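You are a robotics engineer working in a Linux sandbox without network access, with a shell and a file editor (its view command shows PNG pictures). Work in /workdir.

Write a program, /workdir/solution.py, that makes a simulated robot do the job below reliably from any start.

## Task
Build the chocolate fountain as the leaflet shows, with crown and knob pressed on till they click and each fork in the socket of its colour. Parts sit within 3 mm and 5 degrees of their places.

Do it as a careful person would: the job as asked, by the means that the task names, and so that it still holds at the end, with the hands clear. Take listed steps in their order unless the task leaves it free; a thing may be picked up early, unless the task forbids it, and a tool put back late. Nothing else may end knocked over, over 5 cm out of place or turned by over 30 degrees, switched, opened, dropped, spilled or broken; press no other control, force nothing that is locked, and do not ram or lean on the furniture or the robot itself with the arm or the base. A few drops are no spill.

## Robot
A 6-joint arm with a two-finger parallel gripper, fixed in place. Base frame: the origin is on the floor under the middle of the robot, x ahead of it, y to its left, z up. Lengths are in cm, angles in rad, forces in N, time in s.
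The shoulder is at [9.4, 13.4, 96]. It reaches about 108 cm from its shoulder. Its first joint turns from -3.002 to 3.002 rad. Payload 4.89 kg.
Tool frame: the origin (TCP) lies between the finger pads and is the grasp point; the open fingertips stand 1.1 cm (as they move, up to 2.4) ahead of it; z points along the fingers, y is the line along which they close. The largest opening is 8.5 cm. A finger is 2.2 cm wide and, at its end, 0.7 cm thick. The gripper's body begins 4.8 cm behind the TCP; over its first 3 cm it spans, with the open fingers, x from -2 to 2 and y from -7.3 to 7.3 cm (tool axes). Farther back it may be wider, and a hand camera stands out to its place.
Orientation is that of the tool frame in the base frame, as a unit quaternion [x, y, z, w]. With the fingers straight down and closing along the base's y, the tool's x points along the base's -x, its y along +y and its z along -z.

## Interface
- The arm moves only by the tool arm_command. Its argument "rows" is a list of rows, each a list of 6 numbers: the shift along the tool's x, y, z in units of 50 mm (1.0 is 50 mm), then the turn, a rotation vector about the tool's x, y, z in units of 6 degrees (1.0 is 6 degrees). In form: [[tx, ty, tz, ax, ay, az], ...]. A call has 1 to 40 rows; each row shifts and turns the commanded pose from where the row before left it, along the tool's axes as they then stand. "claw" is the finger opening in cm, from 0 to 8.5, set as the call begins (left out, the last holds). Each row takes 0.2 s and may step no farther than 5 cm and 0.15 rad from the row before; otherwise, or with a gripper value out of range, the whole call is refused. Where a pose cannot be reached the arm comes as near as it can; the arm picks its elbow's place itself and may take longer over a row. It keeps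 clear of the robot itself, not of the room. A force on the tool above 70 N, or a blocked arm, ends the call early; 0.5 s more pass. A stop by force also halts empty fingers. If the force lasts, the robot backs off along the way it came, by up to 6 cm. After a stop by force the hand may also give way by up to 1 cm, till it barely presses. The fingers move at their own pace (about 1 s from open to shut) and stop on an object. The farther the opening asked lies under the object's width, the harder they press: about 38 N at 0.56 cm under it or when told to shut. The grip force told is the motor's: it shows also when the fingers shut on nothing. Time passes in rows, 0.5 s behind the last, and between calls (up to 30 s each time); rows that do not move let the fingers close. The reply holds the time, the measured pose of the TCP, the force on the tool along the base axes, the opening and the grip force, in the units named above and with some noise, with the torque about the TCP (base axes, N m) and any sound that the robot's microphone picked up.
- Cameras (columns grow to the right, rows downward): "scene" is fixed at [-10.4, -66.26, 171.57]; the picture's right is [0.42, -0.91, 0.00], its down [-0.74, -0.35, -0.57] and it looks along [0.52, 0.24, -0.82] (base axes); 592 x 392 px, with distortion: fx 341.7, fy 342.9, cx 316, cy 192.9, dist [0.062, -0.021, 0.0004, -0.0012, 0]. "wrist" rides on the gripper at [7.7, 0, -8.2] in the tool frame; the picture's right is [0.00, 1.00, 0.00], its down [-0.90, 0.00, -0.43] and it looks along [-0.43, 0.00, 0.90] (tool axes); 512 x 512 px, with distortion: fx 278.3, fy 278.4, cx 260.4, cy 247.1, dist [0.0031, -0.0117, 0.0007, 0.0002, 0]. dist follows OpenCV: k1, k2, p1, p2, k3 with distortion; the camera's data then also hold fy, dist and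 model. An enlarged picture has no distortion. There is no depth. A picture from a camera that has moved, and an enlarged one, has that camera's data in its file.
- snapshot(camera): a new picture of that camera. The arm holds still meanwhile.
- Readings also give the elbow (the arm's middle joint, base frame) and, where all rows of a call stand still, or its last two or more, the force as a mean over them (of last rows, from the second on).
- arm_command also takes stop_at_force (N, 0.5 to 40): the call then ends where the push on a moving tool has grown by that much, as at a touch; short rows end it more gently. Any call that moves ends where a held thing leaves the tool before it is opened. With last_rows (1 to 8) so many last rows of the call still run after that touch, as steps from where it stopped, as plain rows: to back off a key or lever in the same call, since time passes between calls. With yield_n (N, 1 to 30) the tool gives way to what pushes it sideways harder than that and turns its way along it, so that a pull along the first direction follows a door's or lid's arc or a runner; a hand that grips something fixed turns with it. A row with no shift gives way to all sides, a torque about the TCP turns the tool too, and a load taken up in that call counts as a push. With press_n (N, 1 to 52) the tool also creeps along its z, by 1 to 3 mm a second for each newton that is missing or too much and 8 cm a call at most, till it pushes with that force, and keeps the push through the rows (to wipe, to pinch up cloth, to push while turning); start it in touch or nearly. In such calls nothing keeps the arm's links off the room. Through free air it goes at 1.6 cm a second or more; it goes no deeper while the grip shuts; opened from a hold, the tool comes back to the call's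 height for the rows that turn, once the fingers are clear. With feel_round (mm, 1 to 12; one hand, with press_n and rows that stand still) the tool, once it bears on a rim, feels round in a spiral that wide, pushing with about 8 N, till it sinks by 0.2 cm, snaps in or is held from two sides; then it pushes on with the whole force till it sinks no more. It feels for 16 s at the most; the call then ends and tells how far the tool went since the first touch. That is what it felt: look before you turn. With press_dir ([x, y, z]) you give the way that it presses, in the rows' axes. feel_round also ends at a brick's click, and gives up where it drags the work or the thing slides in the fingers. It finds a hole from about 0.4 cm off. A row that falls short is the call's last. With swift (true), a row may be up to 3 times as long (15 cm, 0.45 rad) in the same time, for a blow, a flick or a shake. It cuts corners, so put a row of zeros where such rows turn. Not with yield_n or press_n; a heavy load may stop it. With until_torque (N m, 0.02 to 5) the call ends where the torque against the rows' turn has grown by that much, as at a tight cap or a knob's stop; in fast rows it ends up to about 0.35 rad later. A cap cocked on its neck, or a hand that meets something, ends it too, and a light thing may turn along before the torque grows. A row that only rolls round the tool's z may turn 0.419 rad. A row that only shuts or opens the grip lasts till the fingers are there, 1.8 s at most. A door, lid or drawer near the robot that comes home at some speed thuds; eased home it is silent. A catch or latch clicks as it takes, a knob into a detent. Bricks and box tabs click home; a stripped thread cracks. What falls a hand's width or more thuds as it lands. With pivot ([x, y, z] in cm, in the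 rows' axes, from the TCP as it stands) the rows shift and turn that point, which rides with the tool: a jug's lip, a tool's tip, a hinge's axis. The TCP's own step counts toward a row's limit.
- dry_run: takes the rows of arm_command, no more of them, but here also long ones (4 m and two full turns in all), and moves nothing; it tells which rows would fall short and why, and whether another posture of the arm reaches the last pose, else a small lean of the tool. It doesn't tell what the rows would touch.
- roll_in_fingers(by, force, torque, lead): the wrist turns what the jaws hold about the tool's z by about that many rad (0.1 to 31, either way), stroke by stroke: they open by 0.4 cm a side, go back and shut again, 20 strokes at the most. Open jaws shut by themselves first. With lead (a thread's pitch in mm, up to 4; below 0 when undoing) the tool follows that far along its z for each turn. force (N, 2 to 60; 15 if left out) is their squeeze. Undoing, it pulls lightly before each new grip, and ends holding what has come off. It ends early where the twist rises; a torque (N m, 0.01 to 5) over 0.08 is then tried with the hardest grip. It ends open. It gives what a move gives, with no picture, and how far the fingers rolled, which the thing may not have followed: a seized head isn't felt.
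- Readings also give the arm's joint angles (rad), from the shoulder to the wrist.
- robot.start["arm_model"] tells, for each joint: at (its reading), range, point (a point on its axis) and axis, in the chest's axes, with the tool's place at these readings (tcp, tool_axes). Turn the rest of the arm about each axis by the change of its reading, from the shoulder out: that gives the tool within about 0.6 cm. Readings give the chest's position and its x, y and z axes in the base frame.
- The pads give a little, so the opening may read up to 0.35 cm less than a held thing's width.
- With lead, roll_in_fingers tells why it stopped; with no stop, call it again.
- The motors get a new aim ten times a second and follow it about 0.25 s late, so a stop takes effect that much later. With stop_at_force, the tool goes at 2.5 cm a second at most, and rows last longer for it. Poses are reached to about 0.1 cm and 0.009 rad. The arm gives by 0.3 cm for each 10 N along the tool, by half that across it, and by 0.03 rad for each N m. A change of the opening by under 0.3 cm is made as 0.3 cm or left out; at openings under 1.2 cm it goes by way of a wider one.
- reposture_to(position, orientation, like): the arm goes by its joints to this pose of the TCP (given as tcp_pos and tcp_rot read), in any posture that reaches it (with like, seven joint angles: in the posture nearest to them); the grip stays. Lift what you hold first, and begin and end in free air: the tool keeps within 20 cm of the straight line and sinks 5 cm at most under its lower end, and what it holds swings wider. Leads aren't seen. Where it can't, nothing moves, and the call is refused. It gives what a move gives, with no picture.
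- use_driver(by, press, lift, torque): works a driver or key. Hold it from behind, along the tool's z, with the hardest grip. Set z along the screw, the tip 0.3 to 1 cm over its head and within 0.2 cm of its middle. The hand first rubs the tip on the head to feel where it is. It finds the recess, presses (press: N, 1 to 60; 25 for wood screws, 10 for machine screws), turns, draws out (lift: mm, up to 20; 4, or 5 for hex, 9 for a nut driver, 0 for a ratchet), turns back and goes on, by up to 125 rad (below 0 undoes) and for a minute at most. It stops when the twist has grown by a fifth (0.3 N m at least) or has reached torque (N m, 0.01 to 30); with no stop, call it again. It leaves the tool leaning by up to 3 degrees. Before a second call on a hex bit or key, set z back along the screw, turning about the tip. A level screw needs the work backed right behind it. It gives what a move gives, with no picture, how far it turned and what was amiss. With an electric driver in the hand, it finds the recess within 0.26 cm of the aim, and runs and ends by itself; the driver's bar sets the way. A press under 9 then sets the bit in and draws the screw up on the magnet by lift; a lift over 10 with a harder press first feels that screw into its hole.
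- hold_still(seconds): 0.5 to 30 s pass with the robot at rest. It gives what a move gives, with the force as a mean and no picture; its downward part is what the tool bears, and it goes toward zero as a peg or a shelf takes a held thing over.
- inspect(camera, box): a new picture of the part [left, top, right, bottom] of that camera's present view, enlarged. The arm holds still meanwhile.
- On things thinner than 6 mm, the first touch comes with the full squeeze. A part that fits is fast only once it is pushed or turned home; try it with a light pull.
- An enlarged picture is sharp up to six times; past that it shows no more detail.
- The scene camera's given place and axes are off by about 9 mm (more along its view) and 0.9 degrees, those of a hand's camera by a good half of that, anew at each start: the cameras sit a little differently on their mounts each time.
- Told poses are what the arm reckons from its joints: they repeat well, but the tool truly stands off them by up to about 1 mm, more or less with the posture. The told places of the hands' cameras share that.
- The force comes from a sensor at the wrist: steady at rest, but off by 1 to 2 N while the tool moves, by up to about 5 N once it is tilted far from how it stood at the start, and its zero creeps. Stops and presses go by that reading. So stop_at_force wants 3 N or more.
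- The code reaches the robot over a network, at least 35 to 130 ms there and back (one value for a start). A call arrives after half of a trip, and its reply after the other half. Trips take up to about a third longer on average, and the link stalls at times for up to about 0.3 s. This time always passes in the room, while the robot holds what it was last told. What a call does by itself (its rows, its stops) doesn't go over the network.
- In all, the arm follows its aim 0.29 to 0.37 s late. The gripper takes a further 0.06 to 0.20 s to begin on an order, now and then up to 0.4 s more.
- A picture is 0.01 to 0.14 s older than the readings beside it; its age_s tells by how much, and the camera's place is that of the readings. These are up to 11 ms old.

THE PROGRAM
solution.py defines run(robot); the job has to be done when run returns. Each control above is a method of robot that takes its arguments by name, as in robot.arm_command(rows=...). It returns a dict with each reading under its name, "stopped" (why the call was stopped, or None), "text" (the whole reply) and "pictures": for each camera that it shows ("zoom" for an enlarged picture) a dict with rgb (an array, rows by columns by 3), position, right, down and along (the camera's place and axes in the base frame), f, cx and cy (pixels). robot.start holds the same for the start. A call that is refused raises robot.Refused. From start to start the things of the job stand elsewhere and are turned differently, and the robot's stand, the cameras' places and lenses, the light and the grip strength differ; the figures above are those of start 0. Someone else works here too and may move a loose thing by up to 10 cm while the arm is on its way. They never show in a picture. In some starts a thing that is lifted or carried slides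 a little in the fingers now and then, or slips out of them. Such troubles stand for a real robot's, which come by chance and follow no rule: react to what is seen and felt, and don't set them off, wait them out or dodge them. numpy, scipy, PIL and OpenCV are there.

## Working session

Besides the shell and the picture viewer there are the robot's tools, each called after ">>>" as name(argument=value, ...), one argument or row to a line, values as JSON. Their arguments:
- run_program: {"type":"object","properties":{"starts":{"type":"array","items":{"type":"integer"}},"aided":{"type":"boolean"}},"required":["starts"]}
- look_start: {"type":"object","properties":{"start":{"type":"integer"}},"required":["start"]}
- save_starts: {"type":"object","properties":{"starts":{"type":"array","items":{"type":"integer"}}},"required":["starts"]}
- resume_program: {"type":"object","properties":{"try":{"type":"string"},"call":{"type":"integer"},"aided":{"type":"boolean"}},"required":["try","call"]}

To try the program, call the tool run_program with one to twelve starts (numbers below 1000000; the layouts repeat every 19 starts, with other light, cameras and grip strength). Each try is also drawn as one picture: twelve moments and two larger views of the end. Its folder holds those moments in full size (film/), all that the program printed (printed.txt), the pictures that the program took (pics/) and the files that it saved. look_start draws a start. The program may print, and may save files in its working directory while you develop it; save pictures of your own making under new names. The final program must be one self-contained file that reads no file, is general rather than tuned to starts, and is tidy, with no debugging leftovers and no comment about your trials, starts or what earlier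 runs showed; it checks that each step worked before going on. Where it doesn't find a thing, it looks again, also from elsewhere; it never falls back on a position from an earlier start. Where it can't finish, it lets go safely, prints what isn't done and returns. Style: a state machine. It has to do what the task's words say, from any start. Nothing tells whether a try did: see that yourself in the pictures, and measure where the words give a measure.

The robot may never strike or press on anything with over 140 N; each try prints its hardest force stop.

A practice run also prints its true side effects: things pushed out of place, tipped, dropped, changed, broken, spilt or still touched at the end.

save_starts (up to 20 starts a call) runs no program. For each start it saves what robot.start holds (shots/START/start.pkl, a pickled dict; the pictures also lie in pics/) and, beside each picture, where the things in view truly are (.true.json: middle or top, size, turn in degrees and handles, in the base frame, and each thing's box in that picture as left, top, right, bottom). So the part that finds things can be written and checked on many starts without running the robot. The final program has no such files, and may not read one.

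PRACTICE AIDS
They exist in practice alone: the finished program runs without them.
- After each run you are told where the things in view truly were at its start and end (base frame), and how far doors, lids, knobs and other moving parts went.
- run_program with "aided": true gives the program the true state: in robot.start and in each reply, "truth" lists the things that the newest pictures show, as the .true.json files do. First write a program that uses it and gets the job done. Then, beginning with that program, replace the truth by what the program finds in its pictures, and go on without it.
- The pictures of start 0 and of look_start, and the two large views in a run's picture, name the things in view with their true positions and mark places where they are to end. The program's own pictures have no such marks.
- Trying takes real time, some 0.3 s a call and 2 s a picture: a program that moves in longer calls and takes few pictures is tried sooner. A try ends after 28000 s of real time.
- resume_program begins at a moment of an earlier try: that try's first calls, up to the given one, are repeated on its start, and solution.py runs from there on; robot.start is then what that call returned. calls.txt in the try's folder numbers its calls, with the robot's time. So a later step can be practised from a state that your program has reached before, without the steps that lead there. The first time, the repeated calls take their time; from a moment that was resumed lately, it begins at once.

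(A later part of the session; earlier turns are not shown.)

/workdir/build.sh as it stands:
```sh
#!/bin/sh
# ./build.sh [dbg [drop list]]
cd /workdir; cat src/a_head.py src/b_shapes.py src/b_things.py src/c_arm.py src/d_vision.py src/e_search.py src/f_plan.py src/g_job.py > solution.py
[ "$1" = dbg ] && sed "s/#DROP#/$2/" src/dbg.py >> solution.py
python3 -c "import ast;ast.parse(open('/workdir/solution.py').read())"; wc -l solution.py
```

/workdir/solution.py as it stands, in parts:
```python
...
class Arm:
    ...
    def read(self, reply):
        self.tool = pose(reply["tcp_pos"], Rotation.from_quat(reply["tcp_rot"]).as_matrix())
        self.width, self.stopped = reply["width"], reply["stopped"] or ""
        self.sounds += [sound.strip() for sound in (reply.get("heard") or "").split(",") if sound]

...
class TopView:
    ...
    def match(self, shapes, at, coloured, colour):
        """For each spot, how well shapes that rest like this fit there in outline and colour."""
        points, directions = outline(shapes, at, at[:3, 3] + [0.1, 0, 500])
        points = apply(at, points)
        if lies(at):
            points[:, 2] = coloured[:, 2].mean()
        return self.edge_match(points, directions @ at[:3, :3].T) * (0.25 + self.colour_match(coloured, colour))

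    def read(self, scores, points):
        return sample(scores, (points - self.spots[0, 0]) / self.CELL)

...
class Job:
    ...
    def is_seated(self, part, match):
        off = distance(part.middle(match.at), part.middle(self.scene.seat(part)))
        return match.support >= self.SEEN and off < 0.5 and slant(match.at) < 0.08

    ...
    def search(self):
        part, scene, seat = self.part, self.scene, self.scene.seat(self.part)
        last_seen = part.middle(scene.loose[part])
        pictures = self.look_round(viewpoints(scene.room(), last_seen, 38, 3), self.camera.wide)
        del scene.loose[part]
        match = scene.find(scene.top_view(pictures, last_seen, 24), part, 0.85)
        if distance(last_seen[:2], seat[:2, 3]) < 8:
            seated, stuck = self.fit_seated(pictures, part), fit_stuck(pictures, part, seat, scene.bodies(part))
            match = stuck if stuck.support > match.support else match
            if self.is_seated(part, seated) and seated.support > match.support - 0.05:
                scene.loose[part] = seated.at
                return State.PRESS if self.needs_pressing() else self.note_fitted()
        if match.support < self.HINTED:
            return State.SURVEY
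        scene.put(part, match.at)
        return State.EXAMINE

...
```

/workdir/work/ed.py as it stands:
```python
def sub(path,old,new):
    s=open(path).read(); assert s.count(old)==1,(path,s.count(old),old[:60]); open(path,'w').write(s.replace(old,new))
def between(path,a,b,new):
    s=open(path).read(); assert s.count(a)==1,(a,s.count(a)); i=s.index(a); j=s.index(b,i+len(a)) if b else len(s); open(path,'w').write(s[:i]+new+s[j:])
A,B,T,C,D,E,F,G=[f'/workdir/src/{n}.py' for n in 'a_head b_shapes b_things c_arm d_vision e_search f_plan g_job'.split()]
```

>>> run_program(
  starts=[127,135,136,137,138,139,140,141,142,143,144,145],
)

```text
start 127: the program ran to its end; ended at 796 s after 459 calls; force stops 0; side effects: none; picture: runs/030_start127/film.png
truly, at the start (base frame, cm): fountain base middle [35.8, -52.5, 77.5], turned 53.0 degrees; fountain basin middle [62.0, -44.8, 75.7], turned -54.0 degrees; auger middle [16.6, -58.3, 81.0], turned -113.0 degrees; fountain column middle [20.7, -74.1, 81.1], turned 85.0 degrees; large tier middle [40.0, -80.7, 75.2], turned -40.0 degrees; medium tier middle [83.1, -31.1, 75.2], turned -19.0 degrees; small tier middle [90.5, -18.4, 75.2], turned -27.0 degrees; green dipping fork middle [60.0, -21.8, 76.0], turned -162.0 degrees; red dipping fork middle [56.2, -23.0, 76.0], turned -162.0 degrees; blue dipping fork middle [52.4, -24.2, 76.0], turned -162.0 degrees; yellow dipping fork middle [48.5, -25.5, 76.0], turned -162.0 degrees; fountain crown middle [75.3, -11.5, 75.1], turned -143.0 degrees; speed knob middle [72.2, -17.3, 74.9], turned 55.0 degrees; fork rest middle [54.3, -23.8, 74.9], turned -162.0 degrees
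truly, at the end (base frame, cm): fountain base middle [35.8, -52.5, 77.5], turned 53.0 degrees; fountain basin middle [33.7, -50.8, 80.2], turned -61.0 degrees; auger middle [33.7, -50.8, 85.6], turned 55.0 degrees; fountain column middle [33.6, -50.8, 85.9], turned 53.0 degrees; large tier middle [33.6, -50.8, 83.8], turned -37.0 degrees; medium tier middle [33.6, -50.9, 87.0], turned -66.0 degrees; small tier middle [33.6, -50.8, 90.0], turned -83.0 degrees; green dipping fork middle [44.8, -52.8, 81.7], turned -111.0 degrees; red dipping fork middle [33.4, -61.8, 81.7], turned 158.0 degrees; blue dipping fork middle [44.1, -47.7, 81.7], turned -81.0 degrees; yellow dipping fork middle [38.5, -61.0, 81.7], turned -115.0 degrees; fountain crown middle [33.6, -50.8, 93.3], turned -155.0 degrees; speed knob middle [42.0, -57.2, 76.9], turned -82.0 degrees; fork rest middle [54.4, -23.8, 74.9], turned -162.0 degrees
[144] large tier, grasp: it is not where it was seen
[259] crown, carry: it slipped out of the fingers
[459] The fountain is built.

start 135: the program ran to its end; ended at 563 s after 346 calls; force stops 0; side effects: none; picture: runs/030_start135/film.png
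truly, at the start (base frame, cm): fountain base middle [54.2, -41.9, 77.5], turned -30.0 degrees; fountain basin middle [72.3, -28.2, 75.7], turned -133.0 degrees; auger middle [32.7, -46.2, 81.0], turned -114.0 degrees; fountain column middle [24.5, -57.3, 81.1], turned 165.0 degrees; large tier middle [43.1, -62.3, 75.2], turned -139.0 degrees; medium tier middle [88.0, -20.3, 75.2], turned -155.0 degrees; small tier middle [96.8, -3.2, 75.2], turned 112.0 degrees; green dipping fork middle [68.9, -9.7, 76.0], turned -133.0 degrees; red dipping fork middle [66.2, -12.6, 76.0], turned -133.0 degrees; blue dipping fork middle [63.5, -15.5, 76.0], turned -133.0 degrees; yellow dipping fork middle [60.6, -18.6, 76.0], turned -133.0 degrees; fountain crown middle [93.4, 8.4, 75.1], turned 50.0 degrees; speed knob middle [45.7, -21.6, 74.9], turned 70.0 degrees; fork rest middle [64.9, -14.3, 74.9], turned -133.0 degrees; auger stand middle [32.7, -46.2, 75.2], turned -114.0 degrees
truly, at the end (base frame, cm): fountain base middle [54.2, -41.9, 77.5], turned -30.0 degrees; fountain basin middle [55.6, -39.5, 80.2], turned -144.0 degrees; auger middle [55.5, -39.6, 85.6], turned -36.0 degrees; fountain column middle [55.6, -39.6, 85.9], turned -149.0 degrees; large tier middle [55.6, -39.6, 83.8], turned -120.0 degrees; medium tier middle [55.6, -39.7, 87.0], turned 175.0 degrees; small tier middle [55.6, -39.6, 90.0], turned 73.0 degrees; green dipping fork middle [55.1, -51.0, 81.7], turned 167.0 degrees; red dipping fork middle [44.7, -40.8, 81.7], turned 98.0 degrees; blue dipping fork middle [60.0, -49.5, 81.7], turned 166.0 degrees; yellow dipping fork middle [46.0, -45.8, 81.7], turned 145.0 degrees; fountain crown middle [55.6, -39.6, 93.3], turned 0.0 degrees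; speed knob middle [50.3, -48.7, 76.9], turned 51.0 degrees; auger stand middle [32.7, -46.2, 75.2], turned -114.0 degrees
[346] The fountain is built.

start 136: the program ran to its end; ended at 694 s after 397 calls; force stops 0; side effects: none; picture: runs/030_start136/film.png
truly, at the start (base frame, cm): fountain base middle [41.3, -55.8, 77.5], turned -135.0 degrees; fountain basin middle [69.1, -46.5, 75.7], turned -113.0 degrees; auger middle [27.8, -66.3, 81.0], turned -99.0 degrees; fountain column middle [23.1, -76.0, 81.1], turned -39.0 degrees; large tier middle [50.0, -84.5, 75.2], turned 167.0 degrees; medium tier middle [83.0, -33.5, 75.2], turned -90.0 degrees; small tier middle [97.9, -24.2, 75.2], turned 2.0 degrees; green dipping fork middle [58.3, -26.5, 76.0], turned -156.0 degrees; red dipping fork middle [54.6, -28.1, 76.0], turned -156.0 degrees; blue dipping fork middle [51.0, -29.8, 76.0], turned -156.0 degrees; yellow dipping fork middle [47.2, -31.5, 76.0], turned -156.0 degrees; fountain crown middle [67.9, -10.5, 75.1], turned 4.0 degrees; speed knob middle [80.4, -7.8, 74.9], turned 146.0 degrees; auger stand middle [27.8, -66.3, 75.2], turned -99.0 degrees; fork rest middle [52.8, -29.2, 74.9], turned -156.0 degrees
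truly, at the end (base frame, cm): fountain base middle [41.3, -55.8, 77.5], turned -135.0 degrees; fountain basin middle [43.4, -57.7, 80.2], turned -137.0 degrees; auger middle [43.3, -57.7, 85.6], turned -141.0 degrees; fountain column middle [43.3, -57.8, 85.9], turned -15.0 degrees; large tier middle [43.3, -57.7, 83.8], turned 176.0 degrees; medium tier middle [43.3, -57.8, 87.0], turned -125.0 degrees; small tier middle [43.4, -57.8, 90.0], turned -43.0 degrees; green dipping fork middle [32.5, -54.2, 81.7], turned 41.0 degrees; red dipping fork middle [45.0, -46.8, 81.7], turned -40.0 degrees; blue dipping fork middle [32.5, -59.4, 81.7], turned 143.0 degrees; yellow dipping fork middle [39.8, -46.9, 81.7], turned -23.0 degrees; fountain crown middle [43.3, -57.8, 93.3], turned -41.0 degrees; speed knob middle [35.8, -50.3, 76.9], turned 72.0 degrees; fork rest middle [52.8, -29.2, 74.9], turned -156.0 degrees
[152] large tier, carry: it slipped out of the fingers
[200] large tier, verify: it is not seen on its seat
[397] The fountain is built.

start 137: the program ran to its end; ended at 571 s after 351 calls; force stops 0; side effects: none; picture: runs/030_start137/film.png
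truly, at the start (base frame, cm): fountain base middle [36.4, -58.6, 77.5], turned 138.0 degrees; fountain basin middle [67.2, -45.6, 75.7], turned -133.0 degrees; auger middle [25.4, -71.4, 81.0], turned -108.0 degrees; fountain column middle [13.3, -87.7, 81.1], turned 10.0 degrees; large tier middle [34.4, -86.8, 75.2], turned 76.0 degrees; medium tier middle [85.2, -17.2, 75.2], turned 4.0 degrees; small tier middle [60.5, -20.9, 75.2], turned -81.0 degrees; green dipping fork middle [54.3, -33.8, 76.0], turned -125.0 degrees; red dipping fork middle [52.0, -37.1, 76.0], turned -125.0 degrees; blue dipping fork middle [49.7, -40.4, 76.0], turned -125.0 degrees; yellow dipping fork middle [47.3, -43.7, 76.0], turned -125.0 degrees; fountain crown middle [78.8, -38.7, 75.1], turned 50.0 degrees; auger stand middle [25.4, -71.4, 75.2], turned -108.0 degrees
truly, at the end (base frame, cm): fountain base middle [36.4, -58.6, 77.5], turned 138.0 degrees; fountain basin middle [34.7, -60.6, 80.2], turned -134.0 degrees; auger middle [34.5, -60.7, 85.6], turned 133.0 degrees; fountain column middle [34.6, -60.7, 85.9], turned 19.0 degrees; large tier middle [34.6, -60.7, 83.8], turned 79.0 degrees; medium tier middle [34.6, -60.8, 87.0], turned -46.0 degrees; small tier middle [34.6, -60.7, 90.0], turned -124.0 degrees; green dipping fork middle [37.6, -49.7, 81.7], turned -47.0 degrees; red dipping fork middle [45.5, -61.9, 81.7], turned -98.0 degrees; blue dipping fork middle [32.4, -49.8, 81.7], turned -9.0 degrees; yellow dipping fork middle [45.2, -56.8, 81.7], turned -98.0 degrees; fountain crown middle [34.6, -60.7, 93.3], turned 18.0 degrees; speed knob middle [41.6, -52.9, 76.9], turned 178.0 degrees; fork rest middle [50.9, -39.0, 74.9], turned -125.0 degrees
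[351] The fountain is built.

start 138: the program ran to its end; ended at 563 s after 346 calls; force stops 0; side effects: none; picture: runs/030_start138/film.png
truly, at the start (base frame, cm): fountain base middle [47.4, -39.4, 77.5], turned 122.0 degrees; fountain basin middle [70.8, -30.3, 75.7], turned 42.0 degrees; auger middle [28.8, -54.5, 81.0], turned -154.0 degrees; fountain column middle [18.7, -45.1, 81.1], turned 77.0 degrees; large tier middle [36.8, -66.7, 75.2], turned 5.0 degrees; medium tier middle [93.3, -19.0, 75.2], turned -35.0 degrees; small tier middle [68.3, -0.3, 75.2], turned -38.0 degrees; green dipping fork middle [63.1, -10.5, 76.0], turned -135.0 degrees; red dipping fork middle [60.2, -13.3, 76.0], turned -135.0 degrees; blue dipping fork middle [57.3, -16.1, 76.0], turned -135.0 degrees; yellow dipping fork middle [54.4, -19.0, 76.0], turned -135.0 degrees; fountain crown middle [79.5, -6.9, 75.1], turned -180.0 degrees; speed knob middle [102.0, -11.8, 74.9], turned -155.0 degrees; fork rest middle [58.9, -14.9, 74.9], turned -135.0 degrees
truly, at the end (base frame, cm): fountain base middle [47.4, -39.4, 77.5], turned 122.0 degrees; fountain basin middle [45.2, -40.9, 80.2], turned 14.0 degrees; auger middle [45.1, -40.9, 85.6], turned 116.0 degrees; fountain column middle [45.2, -40.8, 85.9], turned 122.0 degrees; large tier middle [45.2, -40.8, 83.8], turned 32.0 degrees; medium tier middle [45.2, -40.8, 87.0], turned -73.0 degrees; small tier middle [45.2, -40.9, 90.0], turned -87.0 degrees; green dipping fork middle [50.9, -31.1, 81.7], turned -62.0 degrees; red dipping fork middle [55.3, -44.9, 81.7], turned -163.0 degrees; blue dipping fork middle [45.9, -30.0, 81.7], turned -23.0 degrees; yellow dipping fork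 middle [56.5, -40.0, 81.7], turned -114.0 degrees; fountain crown middle [45.2, -40.8, 93.3], turned 142.0 degrees; speed knob middle [54.0, -35.3, 76.9], turned -163.0 degrees
[346] The fountain is built.

start 139: the program ran to its end; ended at 932 s after 504 calls; force stops 0; side effects: none; picture: runs/030_start139/film.png
truly, at the start (base frame, cm): fountain base middle [28.6, -53.4, 77.5], turned -48.0 degrees; fountain basin middle [58.2, -43.1, 75.7], turned -132.0 degrees; auger middle [12.7, -63.0, 81.0], turned -151.0 degrees; fountain column middle [44.9, -63.4, 81.1], turned 140.0 degrees; large tier middle [36.5, -78.9, 75.2], turned -29.0 degrees; medium tier middle [64.3, -15.0, 75.2], turned 57.0 degrees; small tier middle [79.6, -5.9, 75.2], turned 9.0 degrees; green dipping fork middle [49.0, -28.5, 76.0], turned -135.0 degrees; red dipping fork middle [46.2, -31.3, 76.0], turned -135.0 degrees; blue dipping fork middle [43.4, -34.2, 76.0], turned -135.0 degrees; yellow dipping fork middle [40.5, -37.1, 76.0], turned -135.0 degrees; fountain crown middle [66.1, -27.5, 75.1], turned 54.0 degrees; speed knob middle [51.4, -18.2, 74.9], turned 71.0 degrees; fork rest middle [44.9, -32.9, 74.9], turned -135.0 degrees
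truly, at the end (base frame, cm): fountain base middle [28.6, -53.4, 77.5], turned -48.0 degrees; fountain basin middle [30.7, -51.6, 80.2], turned -158.0 degrees; auger middle [30.6, -51.5, 85.6], turned -40.0 degrees; fountain column middle [30.7, -51.6, 85.9], turned 71.0 degrees; large tier middle [30.7, -51.6, 83.8], turned -21.0 degrees; medium tier middle [30.7, -51.6, 87.0], turned 11.0 degrees; small tier middle [30.7, -51.6, 90.0], turned -49.0 degrees; green dipping fork middle [26.7, -62.2, 81.7], turned 159.0 degrees; red dipping fork middle [20.0, -49.3, 81.7], turned -11.0 degrees; blue dipping fork middle [31.8, -62.4, 81.7], turned 158.0 degrees; yellow dipping fork middle [19.7, -54.5, 81.7], turned 156.0 degrees; fountain crown middle [30.7, -51.6, 93.3], turned -78.0 degrees; speed knob middle [22.8, -58.6, 76.9], turned 18.0 degrees; fork rest middle [44.9, -32.9, 74.9], turned -135.0 degrees
[151] large tier, carry: it slipped out of the fingers
[257] crown, carry: it slipped out of the fingers
[295] crown, carry: it slipped out of the fingers
[504] The fountain is built.

start 140: the program ran to its end; ended at 607 s after 351 calls; force stops 0; side effects: none; picture: runs/030_start140/film.png
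truly, at the start (base frame, cm): fountain base middle [38.7, -40.1, 77.5], turned -164.0 degrees; fountain basin middle [73.5, -24.1, 75.7], turned 138.0 degrees; auger middle [17.4, -58.1, 81.0], turned -138.0 degrees; fountain column middle [10.6, -67.6, 81.1], turned 24.0 degrees; large tier middle [28.8, -68.2, 75.2], turned 115.0 degrees; medium tier middle [90.2, -15.0, 75.2], turned 159.0 degrees; small tier middle [62.2, 1.2, 75.2], turned 44.0 degrees; green dipping fork middle [60.8, -14.5, 76.0], turned -140.0 degrees; red dipping fork middle [57.8, -17.1, 76.0], turned -140.0 degrees; blue dipping fork middle [54.8, -19.7, 76.0], turned -140.0 degrees; yellow dipping fork middle [51.6, -22.4, 76.0], turned -140.0 degrees; fountain crown middle [75.6, 4.7, 75.1], turned -35.0 degrees; speed knob middle [93.5, -2.9, 74.9], turned -173.0 degrees; auger stand middle [17.4, -58.1, 75.2], turned -138.0 degrees; leaflet middle [60.5, -55.9, 87.3], turned -137.0 degrees
truly, at the end (base frame, cm): fountain base middle [38.7, -40.1, 77.5], turned -164.0 degrees; fountain basin middle [39.5, -42.7, 80.2], turned 94.0 degrees; auger middle [39.5, -42.7, 85.6], turned -165.0 degrees; fountain column middle [39.4, -42.7, 85.9], turned 73.0 degrees; large tier middle [39.5, -42.7, 83.8], turned 134.0 degrees; medium tier middle [39.5, -42.7, 87.0], turned 115.0 degrees; small tier middle [39.5, -42.7, 90.0], turned -9.0 degrees; green dipping fork middle [31.7, -34.5, 81.7], turned -28.0 degrees; red dipping fork middle [46.2, -34.1, 81.7], turned -69.0 degrees; blue dipping fork middle [29.3, -38.9, 81.7], turned 121.0 degrees; yellow dipping fork middle [41.7, -31.7, 81.7], turned -51.0 degrees; fountain crown middle [39.4, -42.7, 93.3], turned -91.0 degrees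; speed knob middle [36.6, -32.6, 76.9], turned 173.0 degrees; leaflet middle [60.5, -55.9, 87.3], turned -137.0 degrees
[351] The fountain is built.

start 141: the program ran to its end; ended at 780 s after 460 calls; force stops 0; side effects: none; picture: runs/030_start141/film.png
truly, at the start (base frame, cm): fountain base middle [39.1, -47.6, 77.5], turned -135.0 degrees; fountain basin middle [61.7, -40.6, 75.7], turned 44.0 degrees; auger middle [21.0, -54.5, 81.0], turned -154.0 degrees; fountain column middle [49.0, -58.8, 81.1], turned 128.0 degrees; large tier middle [30.7, -70.8, 75.2], turned -61.0 degrees; medium tier middle [80.9, -29.6, 75.2], turned 153.0 degrees; small tier middle [80.5, -12.1, 75.2], turned 153.0 degrees; green dipping fork middle [53.3, -17.4, 76.0], turned -135.0 degrees; red dipping fork middle [50.5, -20.2, 76.0], turned -135.0 degrees; blue dipping fork middle [47.7, -23.1, 76.0], turned -135.0 degrees; yellow dipping fork middle [44.8, -26.0, 76.0], turned -135.0 degrees; fountain crown middle [64.9, 0.4, 75.1], turned 41.0 degrees; speed knob middle [30.3, -31.5, 74.9], turned 37.0 degrees; fork rest middle [49.2, -21.8, 74.9], turned -135.0 degrees
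truly, at the end (base frame, cm): fountain base middle [39.1, -47.6, 77.5], turned -135.0 degrees; fountain basin middle [41.1, -49.5, 80.2], turned 19.0 degrees; auger middle [41.0, -49.5, 85.6], turned -142.0 degrees; fountain column middle [41.1, -49.5, 85.9], turned 105.0 degrees; large tier middle [41.1, -49.6, 83.8], turned -45.0 degrees; medium tier middle [41.1, -49.5, 87.0], turned 118.0 degrees; small tier middle [41.1, -49.5, 90.0], turned 117.0 degrees; green dipping fork middle [30.2, -46.1, 81.7], turned 80.0 degrees; red dipping fork middle [42.8, -38.7, 81.7], turned -57.0 degrees; blue dipping fork middle [30.3, -51.2, 81.7], turned 153.0 degrees; yellow dipping fork middle [37.7, -38.7, 81.7], turned -60.0 degrees; fountain crown middle [41.1, -49.5, 93.3], turned 23.0 degrees; speed knob middle [33.6, -42.1, 76.9], turned 12.0 degrees; fork rest middle [49.1, -21.9, 74.9], turned -135.0 degrees
[196] small tier, carry: it slipped out of the fingers
[257] crown, carry: it slipped out of the fingers
[295] crown, carry: it slipped out of the fingers
[460] The fountain is built.

start 142: the program ran to its end; ended at 544 s after 342 calls; force stops 0; side effects: none; picture: runs/030_start142/film.png
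truly, at the start (base frame, cm): fountain base middle [43.4, -51.1, 77.5], turned -138.0 degrees; fountain basin middle [70.0, -35.8, 75.7], turned -140.0 degrees; auger middle [25.8, -64.7, 81.0], turned -133.0 degrees; fountain column middle [17.4, -75.7, 81.1], turned -134.0 degrees; large tier middle [38.1, -75.3, 75.2], turned -138.0 degrees; medium tier middle [92.1, -30.3, 75.2], turned -56.0 degrees; small tier middle [84.3, -19.0, 75.2], turned 15.0 degrees; green dipping fork middle [57.6, -18.4, 76.0], turned -108.0 degrees; red dipping fork middle [56.4, -22.2, 76.0], turned -108.0 degrees; blue dipping fork middle [55.2, -26.0, 76.0], turned -108.0 degrees; yellow dipping fork middle [53.9, -29.9, 76.0], turned -108.0 degrees; fountain crown middle [76.0, -3.5, 75.1], turned -179.0 degrees; speed knob middle [73.1, -12.7, 74.9], turned -168.0 degrees; fork rest middle [56.0, -24.2, 74.9], turned -108.0 degrees; auger stand middle [25.8, -64.7, 75.2], turned -133.0 degrees
truly, at the end (base frame, cm): fountain base middle [43.4, -51.1, 77.5], turned -138.0 degrees; fountain basin middle [45.3, -53.1, 80.2], turned -168.0 degrees; auger middle [45.2, -53.1, 85.6], turned -142.0 degrees; fountain column middle [45.3, -53.2, 85.9], turned -137.0 degrees; large tier middle [45.3, -53.2, 83.8], turned -128.0 degrees; medium tier middle [45.3, -53.2, 87.0], turned -94.0 degrees; small tier middle [45.3, -53.2, 90.0], turned -33.0 degrees; green dipping fork middle [34.6, -49.2, 81.7], turned 59.0 degrees; red dipping fork middle [47.4, -42.4, 81.7], turned -32.0 degrees; blue dipping fork middle [34.5, -54.3, 81.7], turned 137.0 degrees; yellow dipping fork middle [42.3, -42.1, 81.7], turned 18.0 degrees; fountain crown middle [45.3, -53.2, 93.3], turned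 123.0 degrees; speed knob middle [38.2, -45.4, 76.9], turned 115.0 degrees; fork rest middle [56.0, -24.1, 74.9], turned -108.0 degrees
[342] The fountain is built.

start 143: the program ran to its end; ended at 775 s after 499 calls; force stops 0; side effects: none; picture: runs/030_start143/film.png
truly, at the start (base frame, cm): fountain base middle [56.4, -48.2, 77.5], turned -129.0 degrees; fountain basin middle [79.5, -35.2, 75.7], turned -137.0 degrees; auger middle [30.1, -47.8, 81.0], turned -138.0 degrees; fountain column middle [44.7, -30.7, 81.1], turned 13.0 degrees; large tier middle [45.5, -68.6, 75.2], turned 145.0 degrees; medium tier middle [91.3, -20.5, 75.2], turned -59.0 degrees; small tier middle [107.7, -15.8, 75.2], turned 64.0 degrees; green dipping fork middle [69.9, -19.6, 76.0], turned -165.0 degrees; red dipping fork middle [66.0, -20.7, 76.0], turned -165.0 degrees; blue dipping fork middle [62.2, -21.7, 76.0], turned -165.0 degrees; yellow dipping fork middle [58.2, -22.7, 76.0], turned -165.0 degrees; fountain crown middle [86.2, 1.0, 75.1], turned -118.0 degrees; speed knob middle [79.8, -13.5, 74.9], turned 40.0 degrees; fork rest middle [64.1, -21.4, 74.9], turned -165.0 degrees
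truly, at the end (base frame, cm): fountain base middle [56.4, -48.2, 77.5], turned -129.0 degrees; fountain basin middle [58.5, -49.9, 80.2], turned -158.0 degrees; auger middle [58.5, -50.0, 85.6], turned -130.0 degrees; fountain column middle [58.5, -50.0, 85.9], turned -10.0 degrees; large tier middle [58.5, -50.0, 83.8], turned 162.0 degrees; medium tier middle [58.5, -50.0, 87.0], turned -84.0 degrees; small tier middle [58.5, -50.0, 90.0], turned 31.0 degrees; green dipping fork middle [47.3, -47.5, 81.7], turned 49.0 degrees; red dipping fork middle [59.1, -38.9, 81.7], turned -23.0 degrees; blue dipping fork middle [47.9, -52.8, 81.7], turned 136.0 degrees; yellow dipping fork middle [53.9, -39.4, 81.7], turned 34.0 degrees; fountain crown middle [58.5, -50.0, 93.3], turned -158.0 degrees; speed knob middle [50.3, -43.3, 76.9], turned -30.0 degrees; auger stand middle [30.1, -47.8, 75.2], turned -138.0 degrees
[79] basin, carry: it slipped out of the fingers
[193] large tier, carry: it slipped out of the fingers
[230] large tier, carry: it slipped out of the fingers
[315] small tier, carry: it slipped out of the fingers
[499] The fountain is built.

start 144: the program ran to its end; ended at 589 s after 346 calls; force stops 0; side effects: none; picture: runs/030_start144/film.png
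truly, at the start (base frame, cm): fountain base middle [46.9, -65.1, 77.5], turned -23.0 degrees; fountain basin middle [66.1, -49.4, 75.7], turned -131.0 degrees; auger middle [21.5, -59.2, 81.0], turned -121.0 degrees; fountain column middle [30.7, -53.1, 81.1], turned -144.0 degrees; large tier middle [33.7, -86.0, 75.2], turned 135.0 degrees; medium tier middle [79.6, -40.8, 75.2], turned -131.0 degrees; small tier middle [94.5, -38.6, 75.2], turned -64.0 degrees; green dipping fork middle [48.3, -31.7, 76.0], turned -133.0 degrees; red dipping fork middle [45.6, -34.6, 76.0], turned -133.0 degrees; blue dipping fork middle [42.9, -37.6, 76.0], turned -133.0 degrees; yellow dipping fork middle [40.0, -40.6, 76.0], turned -133.0 degrees; fountain crown middle [87.0, -25.6, 75.1], turned 143.0 degrees; speed knob middle [73.4, -16.9, 74.9], turned 103.0 degrees; fork rest middle [44.3, -36.3, 74.9], turned -133.0 degrees
truly, at the end (base frame, cm): fountain base middle [46.9, -65.1, 77.5], turned -23.0 degrees; fountain basin middle [48.0, -62.6, 80.2], turned -154.0 degrees; auger middle [47.9, -62.6, 85.6], turned -12.0 degrees; fountain column middle [48.0, -62.7, 85.9], turned -143.0 degrees; large tier middle [48.0, -62.6, 83.8], turned 146.0 degrees; medium tier middle [48.0, -62.7, 87.0], turned -153.0 degrees; small tier middle [48.0, -62.7, 90.0], turned -96.0 degrees; green dipping fork middle [48.8, -73.9, 81.7], turned 124.0 degrees; red dipping fork middle [37.2, -65.1, 81.7], turned 101.0 degrees; blue dipping fork middle [53.5, -72.0, 81.7], turned 126.0 degrees; yellow dipping fork middle [39.2, -69.8, 81.7], turned 121.0 degrees; fountain crown middle [48.0, -62.7, 93.3], turned 110.0 degrees; speed knob middle [43.8, -72.3, 76.9], turned 71.0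 degrees; fork rest middle [44.3, -36.3, 74.9], turned -133.0 degrees
[346] The fountain is built.

start 145: the program ran to its end; ended at 579 s after 346 calls; force stops 0; side effects: none; picture: runs/030_start145/film.png
truly, at the start (base frame, cm): fountain base middle [48.5, -43.5, 77.5], turned 134.0 degrees; fountain basin middle [69.5, -54.6, 75.7], turned -127.0 degrees; auger middle [55.2, -59.7, 81.0], turned -126.0 degrees; fountain column middle [28.9, -67.0, 81.1], turned -39.0 degrees; large tier middle [37.0, -76.2, 75.2], turned 59.0 degrees; medium tier middle [89.7, -38.9, 75.2], turned 94.0 degrees; small tier middle [92.5, -17.1, 75.2], turned -146.0 degrees; green dipping fork middle [77.2, -19.0, 76.0], turned -144.0 degrees; red dipping fork middle [73.9, -21.4, 76.0], turned -144.0 degrees; blue dipping fork middle [70.7, -23.7, 76.0], turned -144.0 degrees; yellow dipping fork middle [67.3, -26.1, 76.0], turned -144.0 degrees; fountain crown middle [100.7, -8.8, 75.1], turned 67.0 degrees; speed knob middle [78.2, -30.7, 74.9], turned 153.0 degrees
truly, at the end (base frame, cm): fountain base middle [48.5, -43.5, 77.5], turned 134.0 degrees; fountain basin middle [46.6, -45.3, 80.2], turned -134.0 degrees; auger middle [46.6, -45.3, 85.6], turned 143.0 degrees; fountain column middle [46.6, -45.4, 85.9], turned 14.0 degrees; large tier middle [46.6, -45.5, 83.8], turned 74.0 degrees; medium tier middle [46.6, -45.5, 87.0], turned 57.0 degrees; small tier middle [46.6, -45.5, 90.0], turned 169.0 degrees; green dipping fork middle [50.1, -34.7, 81.7], turned -50.0 degrees; red dipping fork middle [57.3, -47.2, 81.7], turned -80.0 degrees; blue dipping fork middle [45.0, -34.5, 81.7], turned -10.0 degrees; yellow dipping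 fork middle [57.4, -42.1, 81.7], turned -102.0 degrees; fountain crown middle [46.6, -45.4, 93.3], turned 11.0 degrees; speed knob middle [54.1, -38.0, 76.9], turned 98.0 degrees
[346] The fountain is built.
```

```bash
cd /workdir; awk '/CARRY LARGE/{f=1} /APPROACH MEDIUM/{f=0} f' runs/030_start136/log.txt | grep -v "fallen.* 0.0 0" | cut -c1-170 | head -60
```

```text
[151 265s] CARRY LARGE TIER cpu 33
[152 267s]     stop stopped in row 6: the held thing left the tool; the commande [49.92, -84.54, 83.28] [0.8, 0.8, -0.3] 2.48 
[152 267s] !! large tier, carry: it slipped out of the fingers
[152 267s] RECOVER LARGE TIER cpu 33
[155 272s] SEARCH LARGE TIER cpu 33
[165 287s]    search large tier 0.9 764 [49.91, -84.5, 75.25] 0.0 
[165 287s] EXAMINE LARGE TIER cpu 34
[177 306s]    examined large tier 0.86 979 [49.85, -84.51, 75.25] 0.0 
[177 306s] APPROACH LARGE TIER cpu 36
[178 306s]    plan True 79.96 tilt 15 roll [-0.01, -0.07] spin -130
[181 315s]    look large tier 0.9 251 [49.86, -84.53, 75.25] 0.0 
[181 315s] GRASP LARGE TIER cpu 36
[182 315s]    plan True 79.96 tilt 15 roll [-0.01, -0.07] spin -130
[185 318s]    look large tier 0.87 245 [49.82, -84.48, 75.25] 0.0 
[188 323s] CARRY LARGE TIER cpu 36
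[190 330s] ALIGN LARGE TIER cpu 36
[192 330s]    held large tier 0.83 233 [43.17, -57.6, 96.1] 0.9 
[192 330s]      moved [-0.07, 0.08, 0.11]
[195 334s] FIT LARGE TIER cpu 37
[196 341s]    lowered True [-0.02, 0.07, 0.02] 4.99
[198 344s] VERIFY LARGE TIER cpu 37
[200 345s]    seated large tier 0.48 181 [43.22, -57.63, 83.94] 1.3 
[200 345s]      off [-0.06, 0.05, 0.14]
[200 345s] !! large tier, verify: it is not seen on its seat
[200 345s] RECOVER LARGE TIER cpu 37
[203 351s] SEARCH LARGE TIER cpu 37
[213 362s]    search large tier 0.62 29 [44.26, -58.01, 75.25] 0.0 
[213 362s]    search fallen large tier 0.35 522 [25.98, -34.69, 76.97] 11.7 
[213 362s]    search fallen large tier 0.34 342 [27.18, -36.42, 76.27] 164.2 
[213 362s]    search fallen large tier 0.27 571 [33.61, -53.73, 77.97] 18.0 
[213 362s]    search fallen large tier 0.37 364 [40.99, -48.35, 77.47] 165.3 
[213 362s]    search fallen large tier 0.38 484 [43.86, -58.13, 81.83] 12.5 
[213 362s]    search fallen large tier 0.59 288 [43.52, -57.88, 81.21] 175.7 
[213 362s]    seated large tier 0.78 608 [43.31, -57.64, 83.96] 2.3 
[213 362s]      off [0.03, 0.03, 0.16]
[213 362s]    stuck large tier 0.78 611 [43.31, -57.63, 84.02] 2.9 
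[213 362s] CHOOSE LARGE TIER cpu 45
```

```bash
cd /workdir && cat > /tmp/e.py <<'E'
import sys; sys.path.insert(0,'work')
from ed import *
sub(G,'''            if self.is_seated(part, seated) and seated.support > match.support - 0.05:
''','''            rivalled = match.support > seated.support + 0.05 and match.points > seated.points / 2
            if self.is_seated(part, seated) and not rivalled:
''')
E
python /tmp/e.py && ./build.sh dbg "DROP=[('auger',6,0.4),('column',7,0.5)]" && python -c "import ast;ast.parse(open('solution.py').read())"
```

```text
1895 solution.py
```

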